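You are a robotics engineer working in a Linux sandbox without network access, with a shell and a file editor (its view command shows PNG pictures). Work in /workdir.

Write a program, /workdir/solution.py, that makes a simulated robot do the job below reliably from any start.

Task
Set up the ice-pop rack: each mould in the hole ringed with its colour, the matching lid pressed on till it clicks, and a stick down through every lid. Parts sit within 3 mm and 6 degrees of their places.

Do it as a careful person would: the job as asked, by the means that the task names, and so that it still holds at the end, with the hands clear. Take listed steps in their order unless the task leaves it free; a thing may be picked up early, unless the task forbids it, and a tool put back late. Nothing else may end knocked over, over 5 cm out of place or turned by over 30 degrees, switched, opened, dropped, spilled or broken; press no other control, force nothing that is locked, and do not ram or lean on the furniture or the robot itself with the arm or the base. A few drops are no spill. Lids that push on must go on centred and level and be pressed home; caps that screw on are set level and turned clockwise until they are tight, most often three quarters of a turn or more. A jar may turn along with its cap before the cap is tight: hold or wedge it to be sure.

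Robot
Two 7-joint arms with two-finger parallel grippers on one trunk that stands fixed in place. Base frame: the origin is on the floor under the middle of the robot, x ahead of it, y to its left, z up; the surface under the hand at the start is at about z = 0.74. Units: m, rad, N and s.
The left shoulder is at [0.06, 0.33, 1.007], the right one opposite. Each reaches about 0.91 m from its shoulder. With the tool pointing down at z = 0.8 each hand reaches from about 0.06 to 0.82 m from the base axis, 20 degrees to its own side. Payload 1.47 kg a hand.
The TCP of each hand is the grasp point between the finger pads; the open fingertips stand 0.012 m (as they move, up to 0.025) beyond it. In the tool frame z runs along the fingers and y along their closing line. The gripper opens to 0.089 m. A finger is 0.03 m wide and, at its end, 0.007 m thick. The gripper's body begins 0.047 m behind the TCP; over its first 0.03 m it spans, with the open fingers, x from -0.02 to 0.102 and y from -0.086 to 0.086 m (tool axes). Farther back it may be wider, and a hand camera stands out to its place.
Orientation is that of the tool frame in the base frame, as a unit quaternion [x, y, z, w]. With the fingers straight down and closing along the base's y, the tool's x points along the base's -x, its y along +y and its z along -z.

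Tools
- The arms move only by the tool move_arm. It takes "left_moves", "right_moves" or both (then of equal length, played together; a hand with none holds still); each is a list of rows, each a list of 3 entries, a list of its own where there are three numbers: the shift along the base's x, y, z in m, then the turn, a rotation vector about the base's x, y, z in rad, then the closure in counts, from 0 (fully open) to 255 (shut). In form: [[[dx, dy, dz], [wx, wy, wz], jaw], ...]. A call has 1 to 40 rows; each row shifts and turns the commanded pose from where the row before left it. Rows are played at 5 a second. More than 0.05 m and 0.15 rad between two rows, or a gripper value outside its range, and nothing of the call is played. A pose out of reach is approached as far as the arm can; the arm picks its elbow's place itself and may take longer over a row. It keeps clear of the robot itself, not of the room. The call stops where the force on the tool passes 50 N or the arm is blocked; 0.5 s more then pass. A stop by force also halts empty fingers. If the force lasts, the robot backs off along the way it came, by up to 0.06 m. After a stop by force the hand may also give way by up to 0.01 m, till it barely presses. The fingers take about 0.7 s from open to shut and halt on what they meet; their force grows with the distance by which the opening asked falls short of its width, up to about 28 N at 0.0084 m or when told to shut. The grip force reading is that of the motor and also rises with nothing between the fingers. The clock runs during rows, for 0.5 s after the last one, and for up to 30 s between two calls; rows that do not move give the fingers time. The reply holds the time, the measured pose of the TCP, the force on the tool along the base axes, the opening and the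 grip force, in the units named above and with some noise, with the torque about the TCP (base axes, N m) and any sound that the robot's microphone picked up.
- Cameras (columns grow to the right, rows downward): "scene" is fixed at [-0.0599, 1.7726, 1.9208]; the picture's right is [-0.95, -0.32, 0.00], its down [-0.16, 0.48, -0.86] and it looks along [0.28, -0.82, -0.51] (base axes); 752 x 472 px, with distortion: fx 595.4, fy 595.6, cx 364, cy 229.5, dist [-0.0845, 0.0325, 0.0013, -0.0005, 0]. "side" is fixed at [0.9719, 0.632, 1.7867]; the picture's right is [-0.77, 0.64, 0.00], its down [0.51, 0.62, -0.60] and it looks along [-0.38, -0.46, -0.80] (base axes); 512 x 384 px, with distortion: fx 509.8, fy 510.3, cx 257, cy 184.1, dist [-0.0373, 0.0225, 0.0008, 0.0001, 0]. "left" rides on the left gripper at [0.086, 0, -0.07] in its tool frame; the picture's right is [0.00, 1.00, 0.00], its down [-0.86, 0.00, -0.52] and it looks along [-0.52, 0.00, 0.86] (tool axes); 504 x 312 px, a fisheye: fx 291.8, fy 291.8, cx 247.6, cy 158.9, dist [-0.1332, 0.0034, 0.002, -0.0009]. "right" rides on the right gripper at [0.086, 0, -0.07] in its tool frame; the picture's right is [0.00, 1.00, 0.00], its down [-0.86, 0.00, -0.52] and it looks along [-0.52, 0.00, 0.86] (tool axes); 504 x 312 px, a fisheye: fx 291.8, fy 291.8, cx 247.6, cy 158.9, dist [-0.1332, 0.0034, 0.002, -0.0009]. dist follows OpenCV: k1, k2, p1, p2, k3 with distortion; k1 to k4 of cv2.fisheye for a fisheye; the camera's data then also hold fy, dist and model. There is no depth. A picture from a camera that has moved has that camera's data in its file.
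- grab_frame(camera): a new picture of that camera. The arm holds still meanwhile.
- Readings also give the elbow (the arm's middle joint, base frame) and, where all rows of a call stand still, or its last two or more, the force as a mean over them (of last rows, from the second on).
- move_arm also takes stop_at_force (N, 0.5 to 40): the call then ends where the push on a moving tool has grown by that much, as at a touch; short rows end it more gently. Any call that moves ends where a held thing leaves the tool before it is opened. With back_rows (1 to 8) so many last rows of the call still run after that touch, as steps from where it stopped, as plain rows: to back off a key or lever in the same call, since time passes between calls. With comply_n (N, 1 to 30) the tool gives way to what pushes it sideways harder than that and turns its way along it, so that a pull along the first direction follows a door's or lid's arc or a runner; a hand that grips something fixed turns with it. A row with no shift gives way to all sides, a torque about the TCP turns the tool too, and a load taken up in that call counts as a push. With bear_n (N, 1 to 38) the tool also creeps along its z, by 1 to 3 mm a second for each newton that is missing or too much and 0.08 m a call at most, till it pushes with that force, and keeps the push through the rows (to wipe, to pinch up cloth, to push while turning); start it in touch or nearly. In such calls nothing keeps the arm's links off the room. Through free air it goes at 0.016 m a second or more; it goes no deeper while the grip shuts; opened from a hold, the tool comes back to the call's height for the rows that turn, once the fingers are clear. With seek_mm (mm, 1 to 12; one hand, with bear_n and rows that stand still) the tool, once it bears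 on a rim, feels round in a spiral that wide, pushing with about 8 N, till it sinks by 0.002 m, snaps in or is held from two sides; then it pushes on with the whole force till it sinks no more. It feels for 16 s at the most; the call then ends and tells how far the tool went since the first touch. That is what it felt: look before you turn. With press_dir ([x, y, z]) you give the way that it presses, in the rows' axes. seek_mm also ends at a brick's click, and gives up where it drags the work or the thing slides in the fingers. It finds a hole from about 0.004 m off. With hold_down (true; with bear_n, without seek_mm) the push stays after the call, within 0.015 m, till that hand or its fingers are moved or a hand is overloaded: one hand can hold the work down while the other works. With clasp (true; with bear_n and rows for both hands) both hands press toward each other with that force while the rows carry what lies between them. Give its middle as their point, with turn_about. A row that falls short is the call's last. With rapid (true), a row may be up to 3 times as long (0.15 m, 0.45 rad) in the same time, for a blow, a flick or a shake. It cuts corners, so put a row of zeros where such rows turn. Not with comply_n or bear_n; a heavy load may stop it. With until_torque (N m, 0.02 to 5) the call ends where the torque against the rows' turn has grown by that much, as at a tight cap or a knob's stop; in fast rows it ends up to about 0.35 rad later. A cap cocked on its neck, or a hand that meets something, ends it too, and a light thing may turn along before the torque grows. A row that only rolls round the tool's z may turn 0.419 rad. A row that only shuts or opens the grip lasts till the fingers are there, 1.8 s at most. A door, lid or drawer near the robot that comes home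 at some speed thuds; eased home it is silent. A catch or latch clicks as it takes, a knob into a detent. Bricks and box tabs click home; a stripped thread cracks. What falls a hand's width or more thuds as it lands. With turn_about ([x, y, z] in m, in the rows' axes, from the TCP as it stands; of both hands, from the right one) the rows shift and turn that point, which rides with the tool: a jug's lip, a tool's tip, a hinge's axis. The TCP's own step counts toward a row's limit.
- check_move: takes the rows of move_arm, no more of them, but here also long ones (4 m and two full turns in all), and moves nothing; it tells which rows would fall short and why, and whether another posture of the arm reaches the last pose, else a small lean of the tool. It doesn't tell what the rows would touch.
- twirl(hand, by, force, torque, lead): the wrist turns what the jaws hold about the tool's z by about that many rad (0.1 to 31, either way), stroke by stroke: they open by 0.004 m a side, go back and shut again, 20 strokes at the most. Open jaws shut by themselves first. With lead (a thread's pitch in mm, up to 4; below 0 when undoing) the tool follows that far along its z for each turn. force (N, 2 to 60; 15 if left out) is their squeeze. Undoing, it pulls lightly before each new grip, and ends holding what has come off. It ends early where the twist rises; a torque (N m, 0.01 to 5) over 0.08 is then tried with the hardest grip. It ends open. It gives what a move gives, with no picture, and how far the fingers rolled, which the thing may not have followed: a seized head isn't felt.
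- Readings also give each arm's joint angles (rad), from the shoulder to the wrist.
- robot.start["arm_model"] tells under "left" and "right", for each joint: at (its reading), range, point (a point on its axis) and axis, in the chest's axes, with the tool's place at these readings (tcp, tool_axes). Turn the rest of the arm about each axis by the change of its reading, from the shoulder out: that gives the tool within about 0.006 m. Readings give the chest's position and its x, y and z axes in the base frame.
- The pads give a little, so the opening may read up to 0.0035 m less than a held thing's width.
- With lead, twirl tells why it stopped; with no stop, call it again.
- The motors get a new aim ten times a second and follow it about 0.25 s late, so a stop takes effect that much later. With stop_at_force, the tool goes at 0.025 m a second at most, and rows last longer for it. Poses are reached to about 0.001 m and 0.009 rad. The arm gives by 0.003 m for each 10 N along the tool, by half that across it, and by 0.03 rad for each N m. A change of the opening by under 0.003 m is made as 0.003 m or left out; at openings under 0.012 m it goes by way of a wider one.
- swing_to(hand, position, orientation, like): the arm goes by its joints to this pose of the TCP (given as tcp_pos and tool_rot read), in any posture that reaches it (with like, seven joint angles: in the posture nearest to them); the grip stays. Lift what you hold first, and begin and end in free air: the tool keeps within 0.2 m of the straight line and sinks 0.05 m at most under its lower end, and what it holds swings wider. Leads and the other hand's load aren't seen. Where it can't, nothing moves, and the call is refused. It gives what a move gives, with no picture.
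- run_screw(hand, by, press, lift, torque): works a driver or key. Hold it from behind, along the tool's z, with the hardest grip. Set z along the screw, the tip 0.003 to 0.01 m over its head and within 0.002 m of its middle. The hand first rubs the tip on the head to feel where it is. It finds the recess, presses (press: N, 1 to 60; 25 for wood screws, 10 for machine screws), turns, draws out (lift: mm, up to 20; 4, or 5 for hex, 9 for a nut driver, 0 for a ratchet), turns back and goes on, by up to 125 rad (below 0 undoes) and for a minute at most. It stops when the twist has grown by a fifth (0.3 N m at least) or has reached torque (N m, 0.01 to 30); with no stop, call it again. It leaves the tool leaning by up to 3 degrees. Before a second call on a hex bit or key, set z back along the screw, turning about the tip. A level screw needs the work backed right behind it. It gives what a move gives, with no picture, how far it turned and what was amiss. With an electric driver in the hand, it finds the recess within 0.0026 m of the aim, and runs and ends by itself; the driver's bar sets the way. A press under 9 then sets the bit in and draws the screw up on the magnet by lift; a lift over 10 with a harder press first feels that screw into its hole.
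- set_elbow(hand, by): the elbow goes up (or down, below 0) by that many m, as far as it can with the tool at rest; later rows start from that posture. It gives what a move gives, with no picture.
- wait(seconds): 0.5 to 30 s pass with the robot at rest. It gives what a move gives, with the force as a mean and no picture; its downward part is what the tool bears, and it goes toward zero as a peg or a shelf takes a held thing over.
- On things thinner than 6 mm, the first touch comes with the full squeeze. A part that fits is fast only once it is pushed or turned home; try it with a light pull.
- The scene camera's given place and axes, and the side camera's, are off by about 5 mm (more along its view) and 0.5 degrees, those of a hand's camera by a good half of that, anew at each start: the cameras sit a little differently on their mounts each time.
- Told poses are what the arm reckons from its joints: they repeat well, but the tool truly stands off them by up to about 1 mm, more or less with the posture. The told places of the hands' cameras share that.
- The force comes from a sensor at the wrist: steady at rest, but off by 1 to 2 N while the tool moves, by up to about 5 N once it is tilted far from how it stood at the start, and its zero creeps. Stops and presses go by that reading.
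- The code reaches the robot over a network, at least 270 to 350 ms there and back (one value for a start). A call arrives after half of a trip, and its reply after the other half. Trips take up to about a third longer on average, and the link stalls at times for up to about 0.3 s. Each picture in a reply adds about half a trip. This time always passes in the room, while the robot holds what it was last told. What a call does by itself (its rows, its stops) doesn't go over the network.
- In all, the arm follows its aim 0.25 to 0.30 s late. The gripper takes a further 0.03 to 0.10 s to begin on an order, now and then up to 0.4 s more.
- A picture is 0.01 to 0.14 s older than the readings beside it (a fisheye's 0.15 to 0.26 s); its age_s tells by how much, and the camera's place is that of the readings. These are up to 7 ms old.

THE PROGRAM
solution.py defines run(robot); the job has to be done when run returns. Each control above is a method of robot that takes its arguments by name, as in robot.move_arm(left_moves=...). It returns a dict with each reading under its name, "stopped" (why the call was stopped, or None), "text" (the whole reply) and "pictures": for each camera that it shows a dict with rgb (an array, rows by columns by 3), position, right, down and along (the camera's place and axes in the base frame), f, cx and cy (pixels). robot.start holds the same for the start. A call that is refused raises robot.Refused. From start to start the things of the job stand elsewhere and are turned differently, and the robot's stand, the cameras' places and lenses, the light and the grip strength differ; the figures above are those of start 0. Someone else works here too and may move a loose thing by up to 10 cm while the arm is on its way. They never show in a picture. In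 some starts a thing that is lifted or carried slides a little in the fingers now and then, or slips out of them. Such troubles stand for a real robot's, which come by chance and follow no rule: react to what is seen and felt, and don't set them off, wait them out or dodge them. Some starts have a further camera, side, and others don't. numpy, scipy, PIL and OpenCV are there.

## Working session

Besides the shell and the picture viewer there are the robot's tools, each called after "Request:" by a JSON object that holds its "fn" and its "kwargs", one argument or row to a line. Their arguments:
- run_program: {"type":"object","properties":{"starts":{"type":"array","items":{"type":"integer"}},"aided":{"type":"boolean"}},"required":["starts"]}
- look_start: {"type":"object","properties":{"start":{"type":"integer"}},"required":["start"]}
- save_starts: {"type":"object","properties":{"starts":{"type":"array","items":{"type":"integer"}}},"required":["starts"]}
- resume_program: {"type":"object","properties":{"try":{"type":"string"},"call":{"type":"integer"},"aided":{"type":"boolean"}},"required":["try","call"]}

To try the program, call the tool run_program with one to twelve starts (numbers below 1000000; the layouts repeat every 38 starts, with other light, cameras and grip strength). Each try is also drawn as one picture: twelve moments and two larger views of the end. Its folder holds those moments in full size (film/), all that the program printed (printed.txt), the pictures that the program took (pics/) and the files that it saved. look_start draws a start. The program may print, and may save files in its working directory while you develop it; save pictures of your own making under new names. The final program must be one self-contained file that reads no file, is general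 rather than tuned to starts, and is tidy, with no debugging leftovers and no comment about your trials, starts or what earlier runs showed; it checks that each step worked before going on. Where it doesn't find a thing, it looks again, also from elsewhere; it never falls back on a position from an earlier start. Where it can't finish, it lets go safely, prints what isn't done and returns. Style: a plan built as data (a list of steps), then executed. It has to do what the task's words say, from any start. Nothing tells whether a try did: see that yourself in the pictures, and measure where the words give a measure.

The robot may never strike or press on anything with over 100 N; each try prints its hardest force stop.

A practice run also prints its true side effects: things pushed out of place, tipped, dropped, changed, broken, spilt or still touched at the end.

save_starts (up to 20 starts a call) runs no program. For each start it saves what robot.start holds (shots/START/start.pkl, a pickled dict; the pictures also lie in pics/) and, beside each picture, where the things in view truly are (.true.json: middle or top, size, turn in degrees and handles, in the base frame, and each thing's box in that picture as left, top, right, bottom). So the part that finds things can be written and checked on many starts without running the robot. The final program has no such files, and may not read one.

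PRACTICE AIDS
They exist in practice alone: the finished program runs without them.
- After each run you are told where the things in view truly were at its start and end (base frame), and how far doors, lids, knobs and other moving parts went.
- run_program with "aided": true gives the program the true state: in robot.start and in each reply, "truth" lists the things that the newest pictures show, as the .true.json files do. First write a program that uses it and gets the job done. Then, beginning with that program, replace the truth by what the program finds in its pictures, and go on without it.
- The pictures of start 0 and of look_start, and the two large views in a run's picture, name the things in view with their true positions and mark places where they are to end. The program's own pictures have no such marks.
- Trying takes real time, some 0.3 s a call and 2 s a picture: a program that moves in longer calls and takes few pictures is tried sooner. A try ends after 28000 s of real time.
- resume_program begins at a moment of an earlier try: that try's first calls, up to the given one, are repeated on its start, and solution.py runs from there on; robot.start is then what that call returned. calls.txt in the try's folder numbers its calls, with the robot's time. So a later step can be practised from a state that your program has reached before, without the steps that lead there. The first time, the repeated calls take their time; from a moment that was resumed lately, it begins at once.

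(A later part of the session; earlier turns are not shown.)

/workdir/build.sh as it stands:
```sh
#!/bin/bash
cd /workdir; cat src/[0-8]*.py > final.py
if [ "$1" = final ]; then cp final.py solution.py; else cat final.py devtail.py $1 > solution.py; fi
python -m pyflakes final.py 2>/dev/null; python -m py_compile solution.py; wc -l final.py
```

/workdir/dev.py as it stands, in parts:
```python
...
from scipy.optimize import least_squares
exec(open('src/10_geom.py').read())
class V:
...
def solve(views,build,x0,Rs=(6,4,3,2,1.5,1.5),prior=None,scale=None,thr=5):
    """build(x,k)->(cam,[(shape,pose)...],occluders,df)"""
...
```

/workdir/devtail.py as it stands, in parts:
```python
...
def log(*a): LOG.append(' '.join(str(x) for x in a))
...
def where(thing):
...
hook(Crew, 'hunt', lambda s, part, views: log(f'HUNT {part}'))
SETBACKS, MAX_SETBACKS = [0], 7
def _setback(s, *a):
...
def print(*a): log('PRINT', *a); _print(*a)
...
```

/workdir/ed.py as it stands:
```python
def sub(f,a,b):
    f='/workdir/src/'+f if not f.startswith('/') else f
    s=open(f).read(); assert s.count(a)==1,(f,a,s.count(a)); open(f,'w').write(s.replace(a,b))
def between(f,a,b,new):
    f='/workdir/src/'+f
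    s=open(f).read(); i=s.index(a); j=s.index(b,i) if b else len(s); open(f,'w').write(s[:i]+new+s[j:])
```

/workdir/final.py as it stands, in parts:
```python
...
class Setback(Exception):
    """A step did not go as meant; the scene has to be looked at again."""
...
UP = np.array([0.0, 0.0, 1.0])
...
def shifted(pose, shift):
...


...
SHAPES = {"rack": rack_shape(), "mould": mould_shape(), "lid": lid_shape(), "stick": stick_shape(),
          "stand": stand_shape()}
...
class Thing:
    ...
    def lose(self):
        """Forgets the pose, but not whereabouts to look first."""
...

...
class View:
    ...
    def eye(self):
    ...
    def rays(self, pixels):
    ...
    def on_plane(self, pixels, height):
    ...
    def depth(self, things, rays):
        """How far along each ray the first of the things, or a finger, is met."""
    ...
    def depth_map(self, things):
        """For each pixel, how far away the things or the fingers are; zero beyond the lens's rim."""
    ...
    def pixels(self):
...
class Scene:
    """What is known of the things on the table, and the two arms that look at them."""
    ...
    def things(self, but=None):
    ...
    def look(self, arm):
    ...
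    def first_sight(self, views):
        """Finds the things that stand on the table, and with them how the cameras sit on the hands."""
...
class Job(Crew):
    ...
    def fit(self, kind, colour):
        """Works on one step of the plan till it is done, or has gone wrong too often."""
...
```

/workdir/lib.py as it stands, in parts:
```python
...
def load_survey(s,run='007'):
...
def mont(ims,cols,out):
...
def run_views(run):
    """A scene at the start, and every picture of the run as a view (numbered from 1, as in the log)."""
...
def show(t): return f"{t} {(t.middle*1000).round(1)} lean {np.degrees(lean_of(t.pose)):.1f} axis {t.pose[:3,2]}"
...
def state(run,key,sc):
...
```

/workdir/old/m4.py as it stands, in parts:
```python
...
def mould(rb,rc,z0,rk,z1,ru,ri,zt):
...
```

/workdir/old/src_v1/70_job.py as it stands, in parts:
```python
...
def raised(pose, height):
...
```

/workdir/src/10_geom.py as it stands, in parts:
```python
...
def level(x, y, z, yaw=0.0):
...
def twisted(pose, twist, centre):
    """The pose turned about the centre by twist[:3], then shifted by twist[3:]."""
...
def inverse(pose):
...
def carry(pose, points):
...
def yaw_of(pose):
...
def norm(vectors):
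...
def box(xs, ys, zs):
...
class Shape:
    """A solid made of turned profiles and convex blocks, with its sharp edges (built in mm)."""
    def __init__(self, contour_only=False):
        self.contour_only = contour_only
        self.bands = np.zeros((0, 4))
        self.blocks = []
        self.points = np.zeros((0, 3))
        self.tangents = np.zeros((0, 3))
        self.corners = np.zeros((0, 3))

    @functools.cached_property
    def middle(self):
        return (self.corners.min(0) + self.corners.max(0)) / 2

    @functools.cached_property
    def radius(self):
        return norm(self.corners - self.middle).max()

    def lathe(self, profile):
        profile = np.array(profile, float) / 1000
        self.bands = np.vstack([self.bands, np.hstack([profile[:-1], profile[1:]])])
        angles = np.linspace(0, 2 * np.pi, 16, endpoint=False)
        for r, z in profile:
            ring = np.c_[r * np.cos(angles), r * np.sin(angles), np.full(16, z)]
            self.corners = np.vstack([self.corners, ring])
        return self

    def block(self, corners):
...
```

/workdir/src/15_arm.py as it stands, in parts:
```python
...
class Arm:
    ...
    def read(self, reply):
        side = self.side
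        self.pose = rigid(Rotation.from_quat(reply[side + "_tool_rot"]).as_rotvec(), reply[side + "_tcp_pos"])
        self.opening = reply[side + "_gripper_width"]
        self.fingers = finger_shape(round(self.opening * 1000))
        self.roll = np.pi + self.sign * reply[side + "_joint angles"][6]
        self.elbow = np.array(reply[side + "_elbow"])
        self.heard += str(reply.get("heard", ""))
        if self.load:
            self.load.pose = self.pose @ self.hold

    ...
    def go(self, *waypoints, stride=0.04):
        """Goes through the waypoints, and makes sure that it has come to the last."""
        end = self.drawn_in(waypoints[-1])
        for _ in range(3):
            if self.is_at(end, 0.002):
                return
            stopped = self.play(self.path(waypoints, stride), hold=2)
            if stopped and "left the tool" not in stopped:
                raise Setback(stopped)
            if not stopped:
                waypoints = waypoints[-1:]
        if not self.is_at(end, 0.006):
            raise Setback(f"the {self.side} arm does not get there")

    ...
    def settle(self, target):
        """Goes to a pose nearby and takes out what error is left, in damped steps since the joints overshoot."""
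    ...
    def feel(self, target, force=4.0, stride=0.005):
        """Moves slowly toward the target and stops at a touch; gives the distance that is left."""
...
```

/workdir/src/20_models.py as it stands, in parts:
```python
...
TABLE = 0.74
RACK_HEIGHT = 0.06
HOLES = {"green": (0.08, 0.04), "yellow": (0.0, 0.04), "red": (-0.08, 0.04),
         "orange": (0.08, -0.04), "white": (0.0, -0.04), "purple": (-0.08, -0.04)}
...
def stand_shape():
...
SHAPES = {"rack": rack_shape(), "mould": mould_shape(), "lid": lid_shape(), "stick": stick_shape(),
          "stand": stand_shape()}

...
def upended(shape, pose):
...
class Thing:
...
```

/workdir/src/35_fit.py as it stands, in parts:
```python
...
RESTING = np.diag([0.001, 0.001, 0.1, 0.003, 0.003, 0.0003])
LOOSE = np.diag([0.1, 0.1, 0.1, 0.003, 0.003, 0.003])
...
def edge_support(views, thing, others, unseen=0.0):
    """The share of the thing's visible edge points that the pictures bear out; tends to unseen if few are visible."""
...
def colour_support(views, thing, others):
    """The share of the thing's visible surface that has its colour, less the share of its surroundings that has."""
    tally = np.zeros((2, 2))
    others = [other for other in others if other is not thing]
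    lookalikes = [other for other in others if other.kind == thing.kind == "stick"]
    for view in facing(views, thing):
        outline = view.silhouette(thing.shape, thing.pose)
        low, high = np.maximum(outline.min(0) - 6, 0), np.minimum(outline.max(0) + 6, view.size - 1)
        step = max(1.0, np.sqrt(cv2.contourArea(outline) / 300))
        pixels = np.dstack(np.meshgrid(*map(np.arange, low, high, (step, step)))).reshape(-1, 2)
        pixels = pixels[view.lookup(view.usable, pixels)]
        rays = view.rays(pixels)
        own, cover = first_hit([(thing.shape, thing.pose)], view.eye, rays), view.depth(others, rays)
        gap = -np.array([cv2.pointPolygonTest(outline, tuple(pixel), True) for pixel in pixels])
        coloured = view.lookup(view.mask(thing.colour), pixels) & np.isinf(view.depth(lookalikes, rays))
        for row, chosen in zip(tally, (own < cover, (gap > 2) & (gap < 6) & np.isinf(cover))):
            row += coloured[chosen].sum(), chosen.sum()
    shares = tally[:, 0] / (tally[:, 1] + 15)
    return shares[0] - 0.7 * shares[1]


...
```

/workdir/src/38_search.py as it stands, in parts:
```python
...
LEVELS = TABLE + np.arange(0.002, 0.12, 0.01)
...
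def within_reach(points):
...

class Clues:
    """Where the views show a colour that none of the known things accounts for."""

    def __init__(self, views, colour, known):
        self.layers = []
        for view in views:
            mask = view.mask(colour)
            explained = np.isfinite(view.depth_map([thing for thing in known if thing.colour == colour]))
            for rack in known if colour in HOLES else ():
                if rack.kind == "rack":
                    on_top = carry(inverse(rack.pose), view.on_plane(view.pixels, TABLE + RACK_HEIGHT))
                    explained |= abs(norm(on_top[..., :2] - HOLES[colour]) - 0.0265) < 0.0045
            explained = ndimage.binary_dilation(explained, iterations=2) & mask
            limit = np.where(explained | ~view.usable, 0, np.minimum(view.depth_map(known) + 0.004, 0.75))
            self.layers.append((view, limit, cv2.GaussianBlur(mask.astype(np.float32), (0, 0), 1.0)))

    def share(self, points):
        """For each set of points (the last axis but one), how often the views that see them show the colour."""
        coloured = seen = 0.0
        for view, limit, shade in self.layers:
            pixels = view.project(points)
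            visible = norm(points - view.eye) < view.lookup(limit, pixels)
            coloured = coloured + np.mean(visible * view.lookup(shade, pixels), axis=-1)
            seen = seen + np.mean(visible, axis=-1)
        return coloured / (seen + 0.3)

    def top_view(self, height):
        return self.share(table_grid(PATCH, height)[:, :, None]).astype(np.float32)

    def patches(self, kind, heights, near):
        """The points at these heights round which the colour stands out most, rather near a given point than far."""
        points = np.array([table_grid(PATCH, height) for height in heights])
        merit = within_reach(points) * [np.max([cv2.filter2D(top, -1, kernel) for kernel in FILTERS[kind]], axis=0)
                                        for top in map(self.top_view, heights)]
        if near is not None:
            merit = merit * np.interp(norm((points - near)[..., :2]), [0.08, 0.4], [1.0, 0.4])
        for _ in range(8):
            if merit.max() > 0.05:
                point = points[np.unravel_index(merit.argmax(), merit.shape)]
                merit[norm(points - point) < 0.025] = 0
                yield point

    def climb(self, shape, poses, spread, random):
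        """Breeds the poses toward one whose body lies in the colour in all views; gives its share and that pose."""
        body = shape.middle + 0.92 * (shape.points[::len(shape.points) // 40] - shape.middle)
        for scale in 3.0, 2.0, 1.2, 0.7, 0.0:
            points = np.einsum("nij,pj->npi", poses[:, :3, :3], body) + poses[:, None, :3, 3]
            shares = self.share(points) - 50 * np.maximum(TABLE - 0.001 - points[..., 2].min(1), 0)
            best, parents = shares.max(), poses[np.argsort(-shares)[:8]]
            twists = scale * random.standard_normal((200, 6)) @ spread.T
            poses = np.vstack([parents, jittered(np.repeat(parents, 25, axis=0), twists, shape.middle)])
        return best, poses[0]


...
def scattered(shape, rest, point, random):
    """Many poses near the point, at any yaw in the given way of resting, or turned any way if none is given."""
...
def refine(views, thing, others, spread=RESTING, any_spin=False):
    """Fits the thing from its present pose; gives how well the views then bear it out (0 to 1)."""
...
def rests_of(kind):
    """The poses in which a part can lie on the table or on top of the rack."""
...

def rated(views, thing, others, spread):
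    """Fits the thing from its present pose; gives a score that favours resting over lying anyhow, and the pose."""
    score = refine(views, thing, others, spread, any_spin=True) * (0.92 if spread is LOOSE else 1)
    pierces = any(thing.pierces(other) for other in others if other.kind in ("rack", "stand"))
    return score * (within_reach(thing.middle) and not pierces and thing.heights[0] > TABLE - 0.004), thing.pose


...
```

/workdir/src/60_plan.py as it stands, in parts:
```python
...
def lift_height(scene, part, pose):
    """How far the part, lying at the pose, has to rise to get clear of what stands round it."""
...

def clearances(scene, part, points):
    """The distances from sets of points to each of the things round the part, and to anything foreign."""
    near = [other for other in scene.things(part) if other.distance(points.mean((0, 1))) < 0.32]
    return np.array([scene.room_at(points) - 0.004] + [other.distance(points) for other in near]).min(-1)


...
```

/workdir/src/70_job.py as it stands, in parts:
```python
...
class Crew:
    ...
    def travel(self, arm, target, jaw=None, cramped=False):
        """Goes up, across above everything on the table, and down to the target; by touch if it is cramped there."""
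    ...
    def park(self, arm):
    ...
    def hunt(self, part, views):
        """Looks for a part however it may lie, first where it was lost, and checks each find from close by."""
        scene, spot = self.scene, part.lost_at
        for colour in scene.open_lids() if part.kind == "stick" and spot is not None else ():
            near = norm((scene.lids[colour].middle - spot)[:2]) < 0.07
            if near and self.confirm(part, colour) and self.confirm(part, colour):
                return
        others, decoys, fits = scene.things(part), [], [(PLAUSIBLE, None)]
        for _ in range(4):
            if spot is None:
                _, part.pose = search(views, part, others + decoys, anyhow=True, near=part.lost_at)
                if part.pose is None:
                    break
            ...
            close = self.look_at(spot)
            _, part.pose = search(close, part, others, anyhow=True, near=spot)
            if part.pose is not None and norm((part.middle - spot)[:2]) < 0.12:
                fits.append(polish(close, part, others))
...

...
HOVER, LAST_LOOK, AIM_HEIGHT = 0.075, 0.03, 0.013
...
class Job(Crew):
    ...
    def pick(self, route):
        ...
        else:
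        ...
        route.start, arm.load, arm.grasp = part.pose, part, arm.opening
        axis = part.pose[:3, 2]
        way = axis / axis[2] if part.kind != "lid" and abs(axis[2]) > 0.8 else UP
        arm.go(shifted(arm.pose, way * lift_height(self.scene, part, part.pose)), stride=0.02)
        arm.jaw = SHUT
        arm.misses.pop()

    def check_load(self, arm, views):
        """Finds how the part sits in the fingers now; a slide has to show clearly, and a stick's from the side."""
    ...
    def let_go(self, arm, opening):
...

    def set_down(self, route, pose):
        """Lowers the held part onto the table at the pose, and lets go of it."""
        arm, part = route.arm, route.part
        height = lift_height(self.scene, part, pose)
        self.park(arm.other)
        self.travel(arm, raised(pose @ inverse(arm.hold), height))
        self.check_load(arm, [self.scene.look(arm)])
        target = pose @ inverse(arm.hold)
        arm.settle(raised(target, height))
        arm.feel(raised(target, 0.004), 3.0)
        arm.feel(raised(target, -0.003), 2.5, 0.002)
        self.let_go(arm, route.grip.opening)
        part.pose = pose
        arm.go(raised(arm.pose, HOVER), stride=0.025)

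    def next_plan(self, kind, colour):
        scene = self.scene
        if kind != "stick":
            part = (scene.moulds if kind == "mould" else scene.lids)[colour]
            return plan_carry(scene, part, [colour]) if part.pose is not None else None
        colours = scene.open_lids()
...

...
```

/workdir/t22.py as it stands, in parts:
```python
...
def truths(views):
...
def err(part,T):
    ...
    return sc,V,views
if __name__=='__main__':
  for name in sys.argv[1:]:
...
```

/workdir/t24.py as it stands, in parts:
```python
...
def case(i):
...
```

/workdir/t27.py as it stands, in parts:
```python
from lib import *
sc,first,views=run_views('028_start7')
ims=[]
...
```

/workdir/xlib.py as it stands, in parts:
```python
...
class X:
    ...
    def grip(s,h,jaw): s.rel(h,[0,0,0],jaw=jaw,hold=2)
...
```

```bash
cd /workdir; cp -r src old/src_$(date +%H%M); cat > e.py <<'EOF'
from ed import *
between('38_search.py','class Clues:','    def share(','''def rack_marks(view, rack, colour):
    """The pixels of the rack's labels, and of its ring of that colour."""
    on_top = carry(inverse(rack.pose), view.on_plane(view.pixels, TABLE + RACK_HEIGHT))[..., :2]
    marks = np.any([(abs(on_top - hole + (0, 0.04)) < (0.022, 0.007)).all(-1) for hole in HOLES.values()], axis=0)
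    return marks | (abs(norm(on_top - HOLES[colour]) - 0.0265) < 0.0045) if colour in HOLES else marks


def rack_grey(view, rack, known):
    """The pixels over the rack that are hardly lighter than the smooth sheen of its plate."""
    over = np.isfinite(view.depth_map([Thing("crate", "grey", rack.pose)]))
    height = view.eye[2] + view.rays(view.pixels)[..., 2] * np.minimum(view.depth_map(known), 9)
    bare = (abs(height - TABLE - RACK_HEIGHT) < 0.002) & over & ~rack_marks(view, rack, "white") & (view.hsv[..., 1] < 0.25)
    if bare.sum() < 200:
        return over & (view.hsv[..., 2] < 0.5)
    u, v = np.moveaxis((view.pixels - view.pixels[bare].mean(0)) / 100, -1, 0)
    terms, tone = np.dstack([u ** i * v ** j for i in range(4) for j in range(4 - i)]), np.log(view.hsv[..., 2] + 0.02)
    sheen = np.full(tone.shape, np.median(tone[bare]))
    for softness in 0.3, 0.15, 0.08, 0.05:
        weighted = terms[bare].T / (1 + ((tone - sheen)[bare] / softness) ** 2)
        sheen = terms @ np.linalg.solve(weighted @ terms[bare] + 1e-3 * np.eye(10), weighted @ tone[bare])
    return over & (tone < np.clip(sheen, *np.percentile(sheen[bare], [5, 100])) + 0.15)


class Clues:
    """Where the views show a colour that none of the known things accounts for."""

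    def __init__(self, views, colour, known):
        self.layers = []
        for view in views:
            mask = view.mask(colour)
            explained = np.isfinite(view.depth_map([thing for thing in known if thing.colour == colour]))
            for rack in (thing for thing in known if thing.kind == "rack"):
                explained |= rack_marks(view, rack, colour)
                mask = mask & ~rack_grey(view, rack, known) if colour == "white" else mask
            explained = ndimage.binary_dilation(explained, iterations=2) & view.mask(colour)
            limit = np.where(explained | ~view.usable, 0, np.minimum(view.depth_map(known) + 0.004, 0.75))
            self.layers.append((view, limit, cv2.GaussianBlur(mask.astype(np.float32), (0, 0), 1.0)))

''')
sub('20_models.py','''          "stand": stand_shape()}''','''          "stand": stand_shape(), "crate": Shape().block(box((-125, 125), (-94, 82), (0, 60)))}''')
sub('20_models.py','''    @functools.cached_property
    def radius''','''XX''') if 0 else None
sub('10_geom.py','''    def lathe(self''','''    @functools.cached_property
    def body(self):
        """Some points spread just under the surface."""
        return self.middle + 0.92 * (self.points[::len(self.points) // 40] - self.middle)

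    def lathe(self''')
sub('38_search.py','''        body = shape.middle + 0.92 * (shape.points[::len(shape.points) // 40] - shape.middle)
''','')
sub('38_search.py','poses[:, :3, :3], body)','poses[:, :3, :3], shape.body)')
sub('35_fit.py',''' & np.isinf(view.depth(lookalikes, rays))''','')
sub('35_fit.py','''    lookalikes = [other for other in others if other.kind == thing.kind == "stick"]
''','')
between('38_search.py','def rated(',None,'''def rated(clues, thing, spread):
    """Fits the thing from its present pose; gives a score that favours resting over lying anyhow, and the pose."""
    score = refine(clues.views, thing, clues.known, spread, any_spin=True) * (0.92 if spread is LOOSE else 1)
    score *= min(clues.share(carry(thing.pose, thing.shape.body)) / 0.4, 1)
    pierces = any(thing.pierces(other) for other in clues.known if other.kind in ("rack", "stand"))
    return score * (within_reach(thing.middle) and not pierces and thing.heights[0] > TABLE - 0.004), thing.pose


def search(views, thing, others, anyhow=False, near=None):
    """The likeliest pose of the thing, upright on the table or lying anyhow, with its score."""
    clues, shape, random = Clues(views, thing.colour, others), thing.shape, np.random.default_rng(0)
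    rests, heights = (rests_of(thing.kind) + [None], LEVELS) if anyhow else ([level(0, 0, TABLE)], [TABLE + shape.middle[2]])
    guesses = []
    for point in clues.patches(thing.kind, heights, near):
        for rest in rests:
            if rest is None or abs(carry(rest, shape.corners)[:, 2] - point[2]).min() < 0.025:
                spread = LOOSE if rest is None else RESTING
                share, pose = clues.climb(shape, scattered(shape, rest, point, random), spread, random)
                poses = [pose, upended(shape, pose)] if rest is None and thing.kind != "stick" else [pose]
                guesses += [(share, pose, spread) for pose in poses]
    fits = [(0.0, None)]
    for _, thing.pose, spread in sorted(guesses, key=lambda guess: -guess[0]):
        if len(fits) <= 20 and colour_support(views, thing, others) > 0.3:
            fits.append(rated(clues, thing, spread))
    return max(fits, key=lambda fit: fit[0])


def polish(views, thing, others):
    """Hops from the thing's pose to better fits nearby, and lets it rest if that fits as well."""
    clues, shape, random = Clues(views, thing.colour, others), thing.shape, np.random.default_rng(0)
    best = rated(clues, thing, LOOSE)
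    for hop in range(40):
        pose = upended(shape, best[1]) if hop % 8 == 7 else best[1]
        twist = 2 * random.standard_normal(6) @ LOOSE
        twist[3:] += 0.2 * random.standard_normal() * shape.middle[2] * 2 * pose[:3, 2]
        thing.pose = twisted(pose, twist, carry(pose, shape.middle))
        best = max(best, rated(clues, thing, LOOSE), key=lambda fit: fit[0])
    middle, axis = carry(best[1], shape.middle), best[1][:3, 2]
    for rest in rests_of(thing.kind):
        for sign in 1, -1:
            thing.pose = level(*middle[:2], 0, np.arctan2(sign * axis[1], sign * axis[0])) @ rest
            if abs(thing.middle[2] - middle[2]) < 0.008 and abs(thing.pose[:3, 2] @ axis) > 0.98:
                best = max(best, rated(clues, thing, RESTING), key=lambda fit: fit[0])
    return best


''')
sub('38_search.py','''        self.layers = []
''','''        self.views, self.known, self.layers = views, known, []
''')
EOF
python e.py; ./build.sh
cat > t28.py <<'EOF'
from t22 import *
def white_case(name):
    if name=='lid':
        sc,first,views=run_views('028_start7'); state('028_start7',('lid','green'),sc); part=sc.lids['white']; groups=[views[18:21],views[21:24],views[24:27],views[1:9]]; P=np.array([.4535,-.161,.9])
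    else:
        sc,first,views=run_views('029_start7'); state('029_start7',('mould','green'),sc); part=sc.moulds['white']; groups=[views[27:30],views[1:9]]; P=np.array([.473,-.228,.9])
    part.pose=None
    return sc,part,groups,P
if __name__=='__main__':
    sc,part,groups,P=white_case(sys.argv[1]); ims=[]
    for G in groups:
        t=time.time(); others=sc.things(part); s,part.pose=search(G,part,others,anyhow=True,near=P)
        print('search %.2f'%s, show(part) if part.pose is not None else None,'%.0fs'%(time.time()-t),flush=True)
        if part.pose is not None and len(G)==3:
            s,part.pose=polish(G,part,others); print('   polish %.2f'%s,show(part),'yaw %.0f e %.2f c %.2f'%(np.degrees(yaw_of(part.pose)),edge_support(G,part,others),colour_support(G,part,others)),'%.0fs'%(time.time()-t),flush=True)
    for v,limit,shade in Clues(groups[0],'white',others).layers:
        im=v.rgb.copy(); im[...,1]=np.maximum(im[...,1]*0.6,255*shade*(limit>0)); im[limit==0]//=3; ims.append(im)
    mont(ims,3,f'v/{sys.argv[1]}.png')
EOF
(python t28.py lid > o1.txt 2>&1 &  python t28.py mould > o2.txt 2>&1; wait); cat o1.txt o2.txt; python -c "
import cv2,numpy as np; cv2.imwrite('v/a.png',np.vstack([cv2.imread('v/lid.png'),cv2.imread('v/mould.png')]))"
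```

```text
1887 final.py
search 0.34 white lid [265.3 -90.1 761.7] lean 136.5 axis [ 0.52  0.45 -0.73] 7s
   polish 0.35 white lid [258.7 -81.4 754.8] lean 153.4 axis [ 0.36  0.26 -0.89] yaw 104 e 0.66 c 0.57 12s
search 0.28 white lid [274.5 -81.7 764.8] lean 120.9 axis [ 0.55  0.66 -0.51] 7s
   polish 0.36 white lid [289.5 -90.5 775. ] lean 119.3 axis [ 0.07  0.87 -0.49] yaw -146 e 0.66 c 0.60 12s
search 0.35 white lid [ 680.7 -133.7  851.2] lean 43.4 axis [ 0.6  -0.33  0.73] 7s
   polish 0.42 white lid [ 685.8 -120.3  844. ] lean 33.0 axis [ 0.54 -0.02  0.84] yaw 69 e 0.72 c 0.63 11s
search 0.19 white lid [ 155.5 -245.1  807.2] lean 179.2 axis [ 0.01 -0.01 -1.  ] 19s
search 0.34 white mould [284.7 -80.3 761.2] lean 79.7 axis [-0.44 -0.88  0.18] 7s
   polish 0.38 white mould [ 287.5 -101.6  775. ] lean 76.2 axis [ 0.01 -0.97  0.24] yaw -126 e 0.58 c 0.71 10s
search 0.67 white mould [ 283.6 -468.3  763.4] lean 79.7 axis [-0.98 -0.06  0.18] 14s
```

View /workdir/v/a.png

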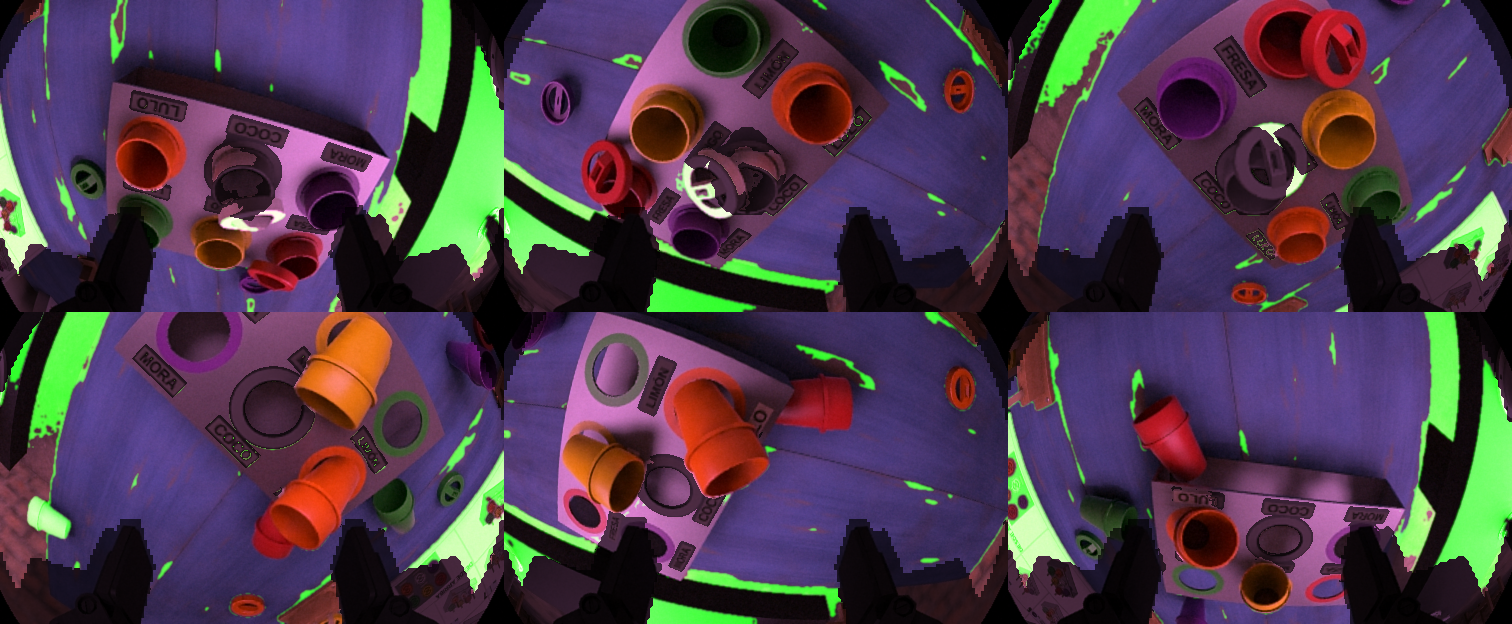

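```bash
cd /workdir; cat > e.py <<'EOF'
from ed import *
sub('38_search.py','''    def patches(self, kind, heights, near):
        """The points at these heights round which the colour stands out most, rather near a given point than far."""''',
'''    def patches(self, kind, heights, near, elsewhere):
        """The points at these heights round which the colour stands out most; those not near the point count less."""''')
sub('38_search.py','[0.08, 0.4], [1.0, 0.4])','[0.06, 0.13], [1.0, elsewhere])')
sub('38_search.py','anyhow=False, near=None):','anyhow=False, near=None, elsewhere=0.6):')
sub('38_search.py','heights, near):\n        for rest','heights, near, elsewhere):\n        for rest')
sub('70_job.py','search(close, part, others, anyhow=True, near=spot)','search(close, part, others, anyhow=True, near=spot, elsewhere=0.0)')
sub('70_job.py','if part.pose is not None and norm((part.middle - spot)[:2]) < 0.12:','if part.pose is not None:')
sub('/workdir/t28.py','near=P)','near=P,elsewhere=0.0 if len(G)==3 else 0.6)')
EOF
python e.py; (python t28.py lid > o1.txt 2>&1 &  python t28.py mould > o2.txt 2>&1; wait); cat o1.txt o2.txt
```

```text
search 0.61 white lid [ 445.8 -133.8  824.1] lean 33.5 axis [-0.16  0.53  0.83] 8s
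   polish 0.62 white lid [ 445.8 -133.8  824.1] lean 33.4 axis [-0.16  0.53  0.83] yaw 148 e 0.78 c 0.86 18s
search 0.61 white lid [ 446.1 -133.7  824.3] lean 32.8 axis [-0.16  0.52  0.84] 9s
   polish 0.61 white lid [ 446.1 -133.7  824.3] lean 32.7 axis [-0.16  0.52  0.84] yaw -32 e 0.84 c 0.80 19s
search 0.65 white lid [ 446.1 -133.7  824.2] lean 33.2 axis [-0.17  0.52  0.84] 9s
   polish 0.66 white lid [ 446.1 -133.7  824.2] lean 33.3 axis [-0.17  0.52  0.84] yaw 147 e 0.81 c 0.88 19s
search 0.29 white lid [ 830.1 -314.4  771.8] lean 76.8 axis [-0.97 -0.12  0.23] 16s
search 0.14 white mould [ 346.2 -205.8  873.7] lean 98.3 axis [-0.47  0.87 -0.14] 5s
   polish 0.16 white mould [ 324.9 -186.9  860.6] lean 66.5 axis [ 0.52 -0.75  0.4 ] yaw 2 e 0.40 c 0.43 8s
search 0.17 white mould [ 156.4 -176.6  764.3] lean 80.1 axis [0.08 0.98 0.17] 14s
```

```bash
cd /workdir; cat > e.py <<'EOF'
from ed import *
sub('38_search.py','''    def top_view(''','''    def novelty(self, thing):
        """Falls from 1 to 0 for a thing that lies where the views show nothing new of its colour."""
        return min(self.share(carry(thing.pose, thing.shape.body)) / 0.4, 1)

    def top_view(''')
sub('38_search.py','''    score = refine(clues.views, thing, clues.known, spread, any_spin=True) * (0.92 if spread is LOOSE else 1)
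    score *= min(clues.share(carry(thing.pose, thing.shape.body)) / 0.4, 1)
''','''    score = refine(clues.views, thing, clues.known, spread, any_spin=True)
    score *= clues.novelty(thing) * (0.92 if spread is LOOSE else 1)
''')
between('38_search.py','                share, pose = clues.climb','    return max(fits','''                pose = clues.climb(shape, scattered(shape, rest, point, random), spread, random)
                for thing.pose in [pose, upended(shape, pose)] if rest is None and thing.kind != "stick" else [pose]:
                    guesses.append((colour_support(views, thing, others) * clues.novelty(thing), thing.pose, spread))
    fits = [(0.0, None)]
    for promise, thing.pose, spread in sorted(guesses, key=lambda guess: -guess[0])[:20]:
        if promise > 0.25:
            fits.append(rated(clues, thing, spread))
''')
sub('38_search.py','''in all views; gives its share and that pose."""''','''in all views."""''')
sub('38_search.py','''            best, parents = shares.max(), poses[np.argsort(-shares)[:8]]''','''            parents = poses[np.argsort(-shares)[:8]]''')
sub('38_search.py','        return best, poses[0]','        return poses[0]')
EOF
python e.py; (python t28.py lid > o1.txt 2>&1 &  python t28.py mould > o2.txt 2>&1; wait); cat o1.txt o2.txt
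cat > t24b.py <<'EOF'
from t24 import *
for i in map(int,sys.argv[1:]):
    sc,V,C,part,P=case(i); T=truths(V+C)
    for label,W,near,e in (('far',V,P+(0.05,0,0),0.6),('close',C,P+0.02,0.0)):
        t=time.time(); s,part.pose=search(W,part,sc.things(part),anyhow=True,near=near,elsewhere=e)
        if part.pose is not None and label!='far': s,part.pose=polish(C,part,sc.things(part))
        print(i,label,'%.2f'%s, *( (show(part)[:50],err(part,T)) if part.pose is not None else (part,)),'%.0fs'%(time.time()-t),flush=True)
EOF
(python t24b.py 0 1 2 3 > o1.txt 2>&1 &  python t24b.py 4 5 6 7 > o2.txt 2>&1; wait); cat o1.txt o2.txt
```

```text
search 0.61 white lid [ 445.8 -133.8  824.1] lean 33.5 axis [-0.16  0.53  0.83] 10s
   polish 0.62 white lid [ 445.8 -133.8  824.1] lean 33.4 axis [-0.16  0.53  0.83] yaw 148 e 0.78 c 0.86 20s
search 0.47 white lid [ 443.8 -131.6  826.3] lean 50.9 axis [-0.44  0.64  0.63] 10s
   polish 0.54 white lid [ 446.4 -133.9  823.8] lean 34.3 axis [-0.19  0.53  0.83] yaw 148 e 0.75 c 0.78 19s
search 0.65 white lid [ 446.1 -133.7  824.2] lean 33.2 axis [-0.17  0.52  0.84] 9s
   polish 0.66 white lid [ 446.1 -133.7  824.2] lean 33.3 axis [-0.17  0.52  0.84] yaw 147 e 0.81 c 0.88 19s
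search 0.29 white lid [ 830.1 -314.4  771.8] lean 76.8 axis [-0.97 -0.12  0.23] 17s
search 0.18 white mould [ 343.5 -176.   822.4] lean 47.3 axis [-0.73 -0.    0.68] 7s
   polish 0.18 white mould [ 352.4 -187.3  832.3] lean 47.5 axis [-0.74 -0.    0.68] yaw -40 e 0.52 c 0.38 11s
search 0.68 white mould [ 284.  -467.9  763.8] lean 79.8 axis [-0.98 -0.06  0.18] 15s
0 far 0.20 wood stick [ 450.4 -769.9  802.4] lean 90.4 axis [ err [ -74.6 -584.9   -5.6] truetilt 14 12s
0 close 0.29 wood stick [ 525.4 -184.3  808.5] lean 14.8 axis [ err [0.4 0.7 0.5] truetilt 14 11s
1 far 0.73 wood stick [ 459.9 -117.4  803.1] lean 90.2 axis [ err [-0.1 -0.4  2.1] truetilt 90 15s
1 close 0.69 wood stick [ 459.3 -117.6  802.3] lean 90.0 axis [ err [-0.7 -0.6  1.3] truetilt 90 13s
2 far 0.86 wood stick [ 609.  -198.6  741.6] lean 90.1 axis [ err [-0.  -0.6  0.6] truetilt 90 14s
2 close 0.80 wood stick [ 608.9 -198.3  743.2] lean 90.3 axis [ err [-0.1 -0.3  2.2] truetilt 90 10s
3 far 0.71 red lid [420.2 -44.  823.9] lean 34.4 axis [0.45 0 err [ 0.2 -0.   0.9] truetilt 34 18s
3 close 0.71 red lid [419.9 -43.6 823.6] lean 33.6 axis [0.43 0 err [-0.1  0.4  0.6] truetilt 34 15s
4 far 0.36 white lid [ 446.3 -134.6  825.6] lean 90.0 axis [-  18s
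4 close 0.61 white lid [ 446.  -133.5  824.4] lean 33.2 axis [-  19s
5 far 0.67 yellow mould [ 472.6 -100.   819.4] lean 69.2 axis err [-0.4 -0.   0.4] truetilt 69 16s
5 close 0.67 yellow mould [ 472.9 -100.   820.2] lean 69.5 axis err [-0.1  0.   1.2] truetilt 69 11s
6 far 0.83 red mould [ 544.1 -262.1  763.6] lean 79.4 axis [  err [ 0.1 -1.1 -1.4] truetilt 85 14s
6 close 0.77 red mould [ 543.9 -260.7  765.9] lean 85.4 axis [  err [-0.1  0.3  0.9] truetilt 85 10s
7 far 0.66 white mould [ 283.3 -468.9  762.7] lean 79.6 axis  err [0.3 0.1 1.7] truetilt 84 14s
7 close 0.59 white mould [ 283.1 -468.9  761.6] lean 84.1 axis  err [0.1 0.1 0.6] truetilt 84 10s
```

```bash
cd /workdir; cat > e.py <<'EOF'
from ed import *
sub('15_arm.py','''        self.elbow = np.array(reply[side + "_elbow"])
''','''        self.elbow, self.force = np.array(reply[side + "_elbow"]), norm(reply[side + "_force"])
''')
sub('15_arm.py','''                raise Setback(stopped)
            if not stopped:
''','''                raise Setback(stopped)
            if self.force > 12:
                raise Setback(f"the {self.side} hand presses on something")
            if not stopped:
''')
sub('60_plan.py','''def clearances(''','''def way_up(scene, part):
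    """The shifts that free a part: out from under the rack's plate, then up, along its axis if that stands steeply."""
    axis, out = part.pose[:3, 2], np.zeros(3)
    x, y, z = (carry(inverse(scene.rack.pose) @ part.pose, part.shape.corners) - SHAPES["crate"].middle).T
    under = (abs(x) < 0.12) & (abs(y) < 0.09)
    if under.any() and z.max() < RACK_HEIGHT / 2:
        out = np.sign(y.mean()) * (0.094 - abs(y[under]).min()) * scene.rack.pose[:3, 1] + 0.002 * UP
    way = axis / axis[2] if part.kind != "lid" and abs(axis[2]) > 0.8 else UP
    return out, out + way * lift_height(scene, part, part.pose)


def clearances(''')
sub('70_job.py','''        axis = part.pose[:3, 2]
        way = axis / axis[2] if part.kind != "lid" and abs(axis[2]) > 0.8 else UP
        arm.go(shifted(arm.pose, way * lift_height(self.scene, part, part.pose)), stride=0.02)
''','''        arm.go(*(shifted(arm.pose, shift) for shift in way_up(self.scene, part) if shift.any()), stride=0.02)
''')
between('70_job.py','    def set_down(','    def next_plan(','''    def set_down(self, route, pose):
        """Lowers the held part onto the table at the pose, and lets go of it where it touches."""
        arm, part = route.arm, route.part
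        height = max(lift_height(self.scene, part, pose), 0.05)
        self.park(arm.other)
        self.travel(arm, raised(pose @ inverse(arm.hold), height))
        self.check_load(arm, [self.scene.look(arm)])
        target = pose @ inverse(arm.hold)
        arm.settle(raised(target, height))
        early = arm.feel(raised(target, 0.004), 3.0) > 0.006
        if not early:
            arm.feel(raised(target, -0.003), 2.5, 0.002)
        self.let_go(arm, route.grip.opening)
        part.pose = pose
        arm.go(raised(arm.pose, HOVER), stride=0.025)
        if early:
            part.lose()
            raise Setback(f"the {part} sat askew in the fingers")

''')
EOF
python e.py; sed -i 's/^SETBACKS, MAX_SETBACKS = \[0\], 7/SETBACKS, MAX_SETBACKS = [0], 9/' devtail.py; ./build.sh
cat > t29.py <<'EOF'
from lib import *
# first sight from recorded first surveys
for s in map(int,sys.argv[1:]):
    r,arms,views,T=load_survey(s); sc=Scene(r)
    for v in views: v.arm=sc.arms[v.arm.side=='right']
    t=time.time(); sc.first_sight(views); worst=0
    for p in sc.parts:
        if p.pose is not None:
            c=[x for x in T if x['name'].endswith(p.kind) and (p.kind=='stick' or x['name'].startswith(p.colour))]
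            if c: worst=max(worst,min(norm(p.middle-x['centre']) for x in c))
    print(s,'missing',[str(p) for p in sc.parts if p.pose is None],'worst %.1f'%(worst*1000),'%.0fs'%(time.time()-t),flush=True)
EOF
ls -d runs/007_*; (python t29.py 0 1 2 3 4 5 > o1.txt 2>&1 &  python t29.py 6 7 8 9 10 11 > o2.txt 2>&1; wait); cat o1.txt o2.txt | cut -c1-200
```

```text
1906 final.py
runs/007_start12
runs/007_start15
runs/007_start17
runs/007_start25
runs/007_start28
runs/007_start30
runs/007_start31
runs/007_start33
runs/007_start36
runs/007_start5
runs/007_start7
runs/007_start9
Traceback (most recent call last):
  File "/workdir/t29.py", line 4, in <module>
    r,arms,views,T=load_survey(s); sc=Scene(r)
                   ~~~~~~~~~~~^^^
  File "/workdir/lib.py", line 8, in load_survey
    d=pickle.load(open(f'/workdir/runs/{run}_start{s}/survey.pkl','rb'))
                  ~~~~^^^^^^^^^^^^^^^^^^^^^^^^^^^^^^^^^^^^^^^^^^^^^^^^^
FileNotFoundError: [Errno 2] No such file or directory: '/workdir/runs/007_start0/survey.pkl'
Traceback (most recent call last):
  File "/workdir/t29.py", line 4, in <module>
    r,arms,views,T=load_survey(s); sc=Scene(r)
                   ~~~~~~~~~~~^^^
  File "/workdir/lib.py", line 8, in load_survey
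    d=pickle.load(open(f'/workdir/runs/{run}_start{s}/survey.pkl','rb'))
                  ~~~~^^^^^^^^^^^^^^^^^^^^^^^^^^^^^^^^^^^^^^^^^^^^^^^^^
FileNotFoundError: [Errno 2] No such file or directory: '/workdir/runs/007_start6/survey.pkl'
```

```bash
cd /workdir; (python t29.py 12 15 17 25 28 30 > o1.txt 2>&1 &  python t29.py 31 33 36 5 7 9 > o2.txt 2>&1; wait); cat o1.txt o2.txt | cut -c1-200
```

```text
12 missing [] worst 1.5 85s
15 missing [] worst 4.6 76s
17 missing [] worst 3.3 84s
25 missing [] worst 2.1 81s
28 missing [] worst 2.3 78s
30 missing [] worst 2.7 80s
31 missing [] worst 2.9 83s
33 missing [] worst 1.5 77s
36 missing ['white mould'] worst 1.6 81s
5 missing [] worst 1.4 83s
7 missing [] worst 2.8 82s
9 missing [] worst 3.7 80s
```

```bash
cd /workdir; ./build.sh
```

```text
1906 final.py
```

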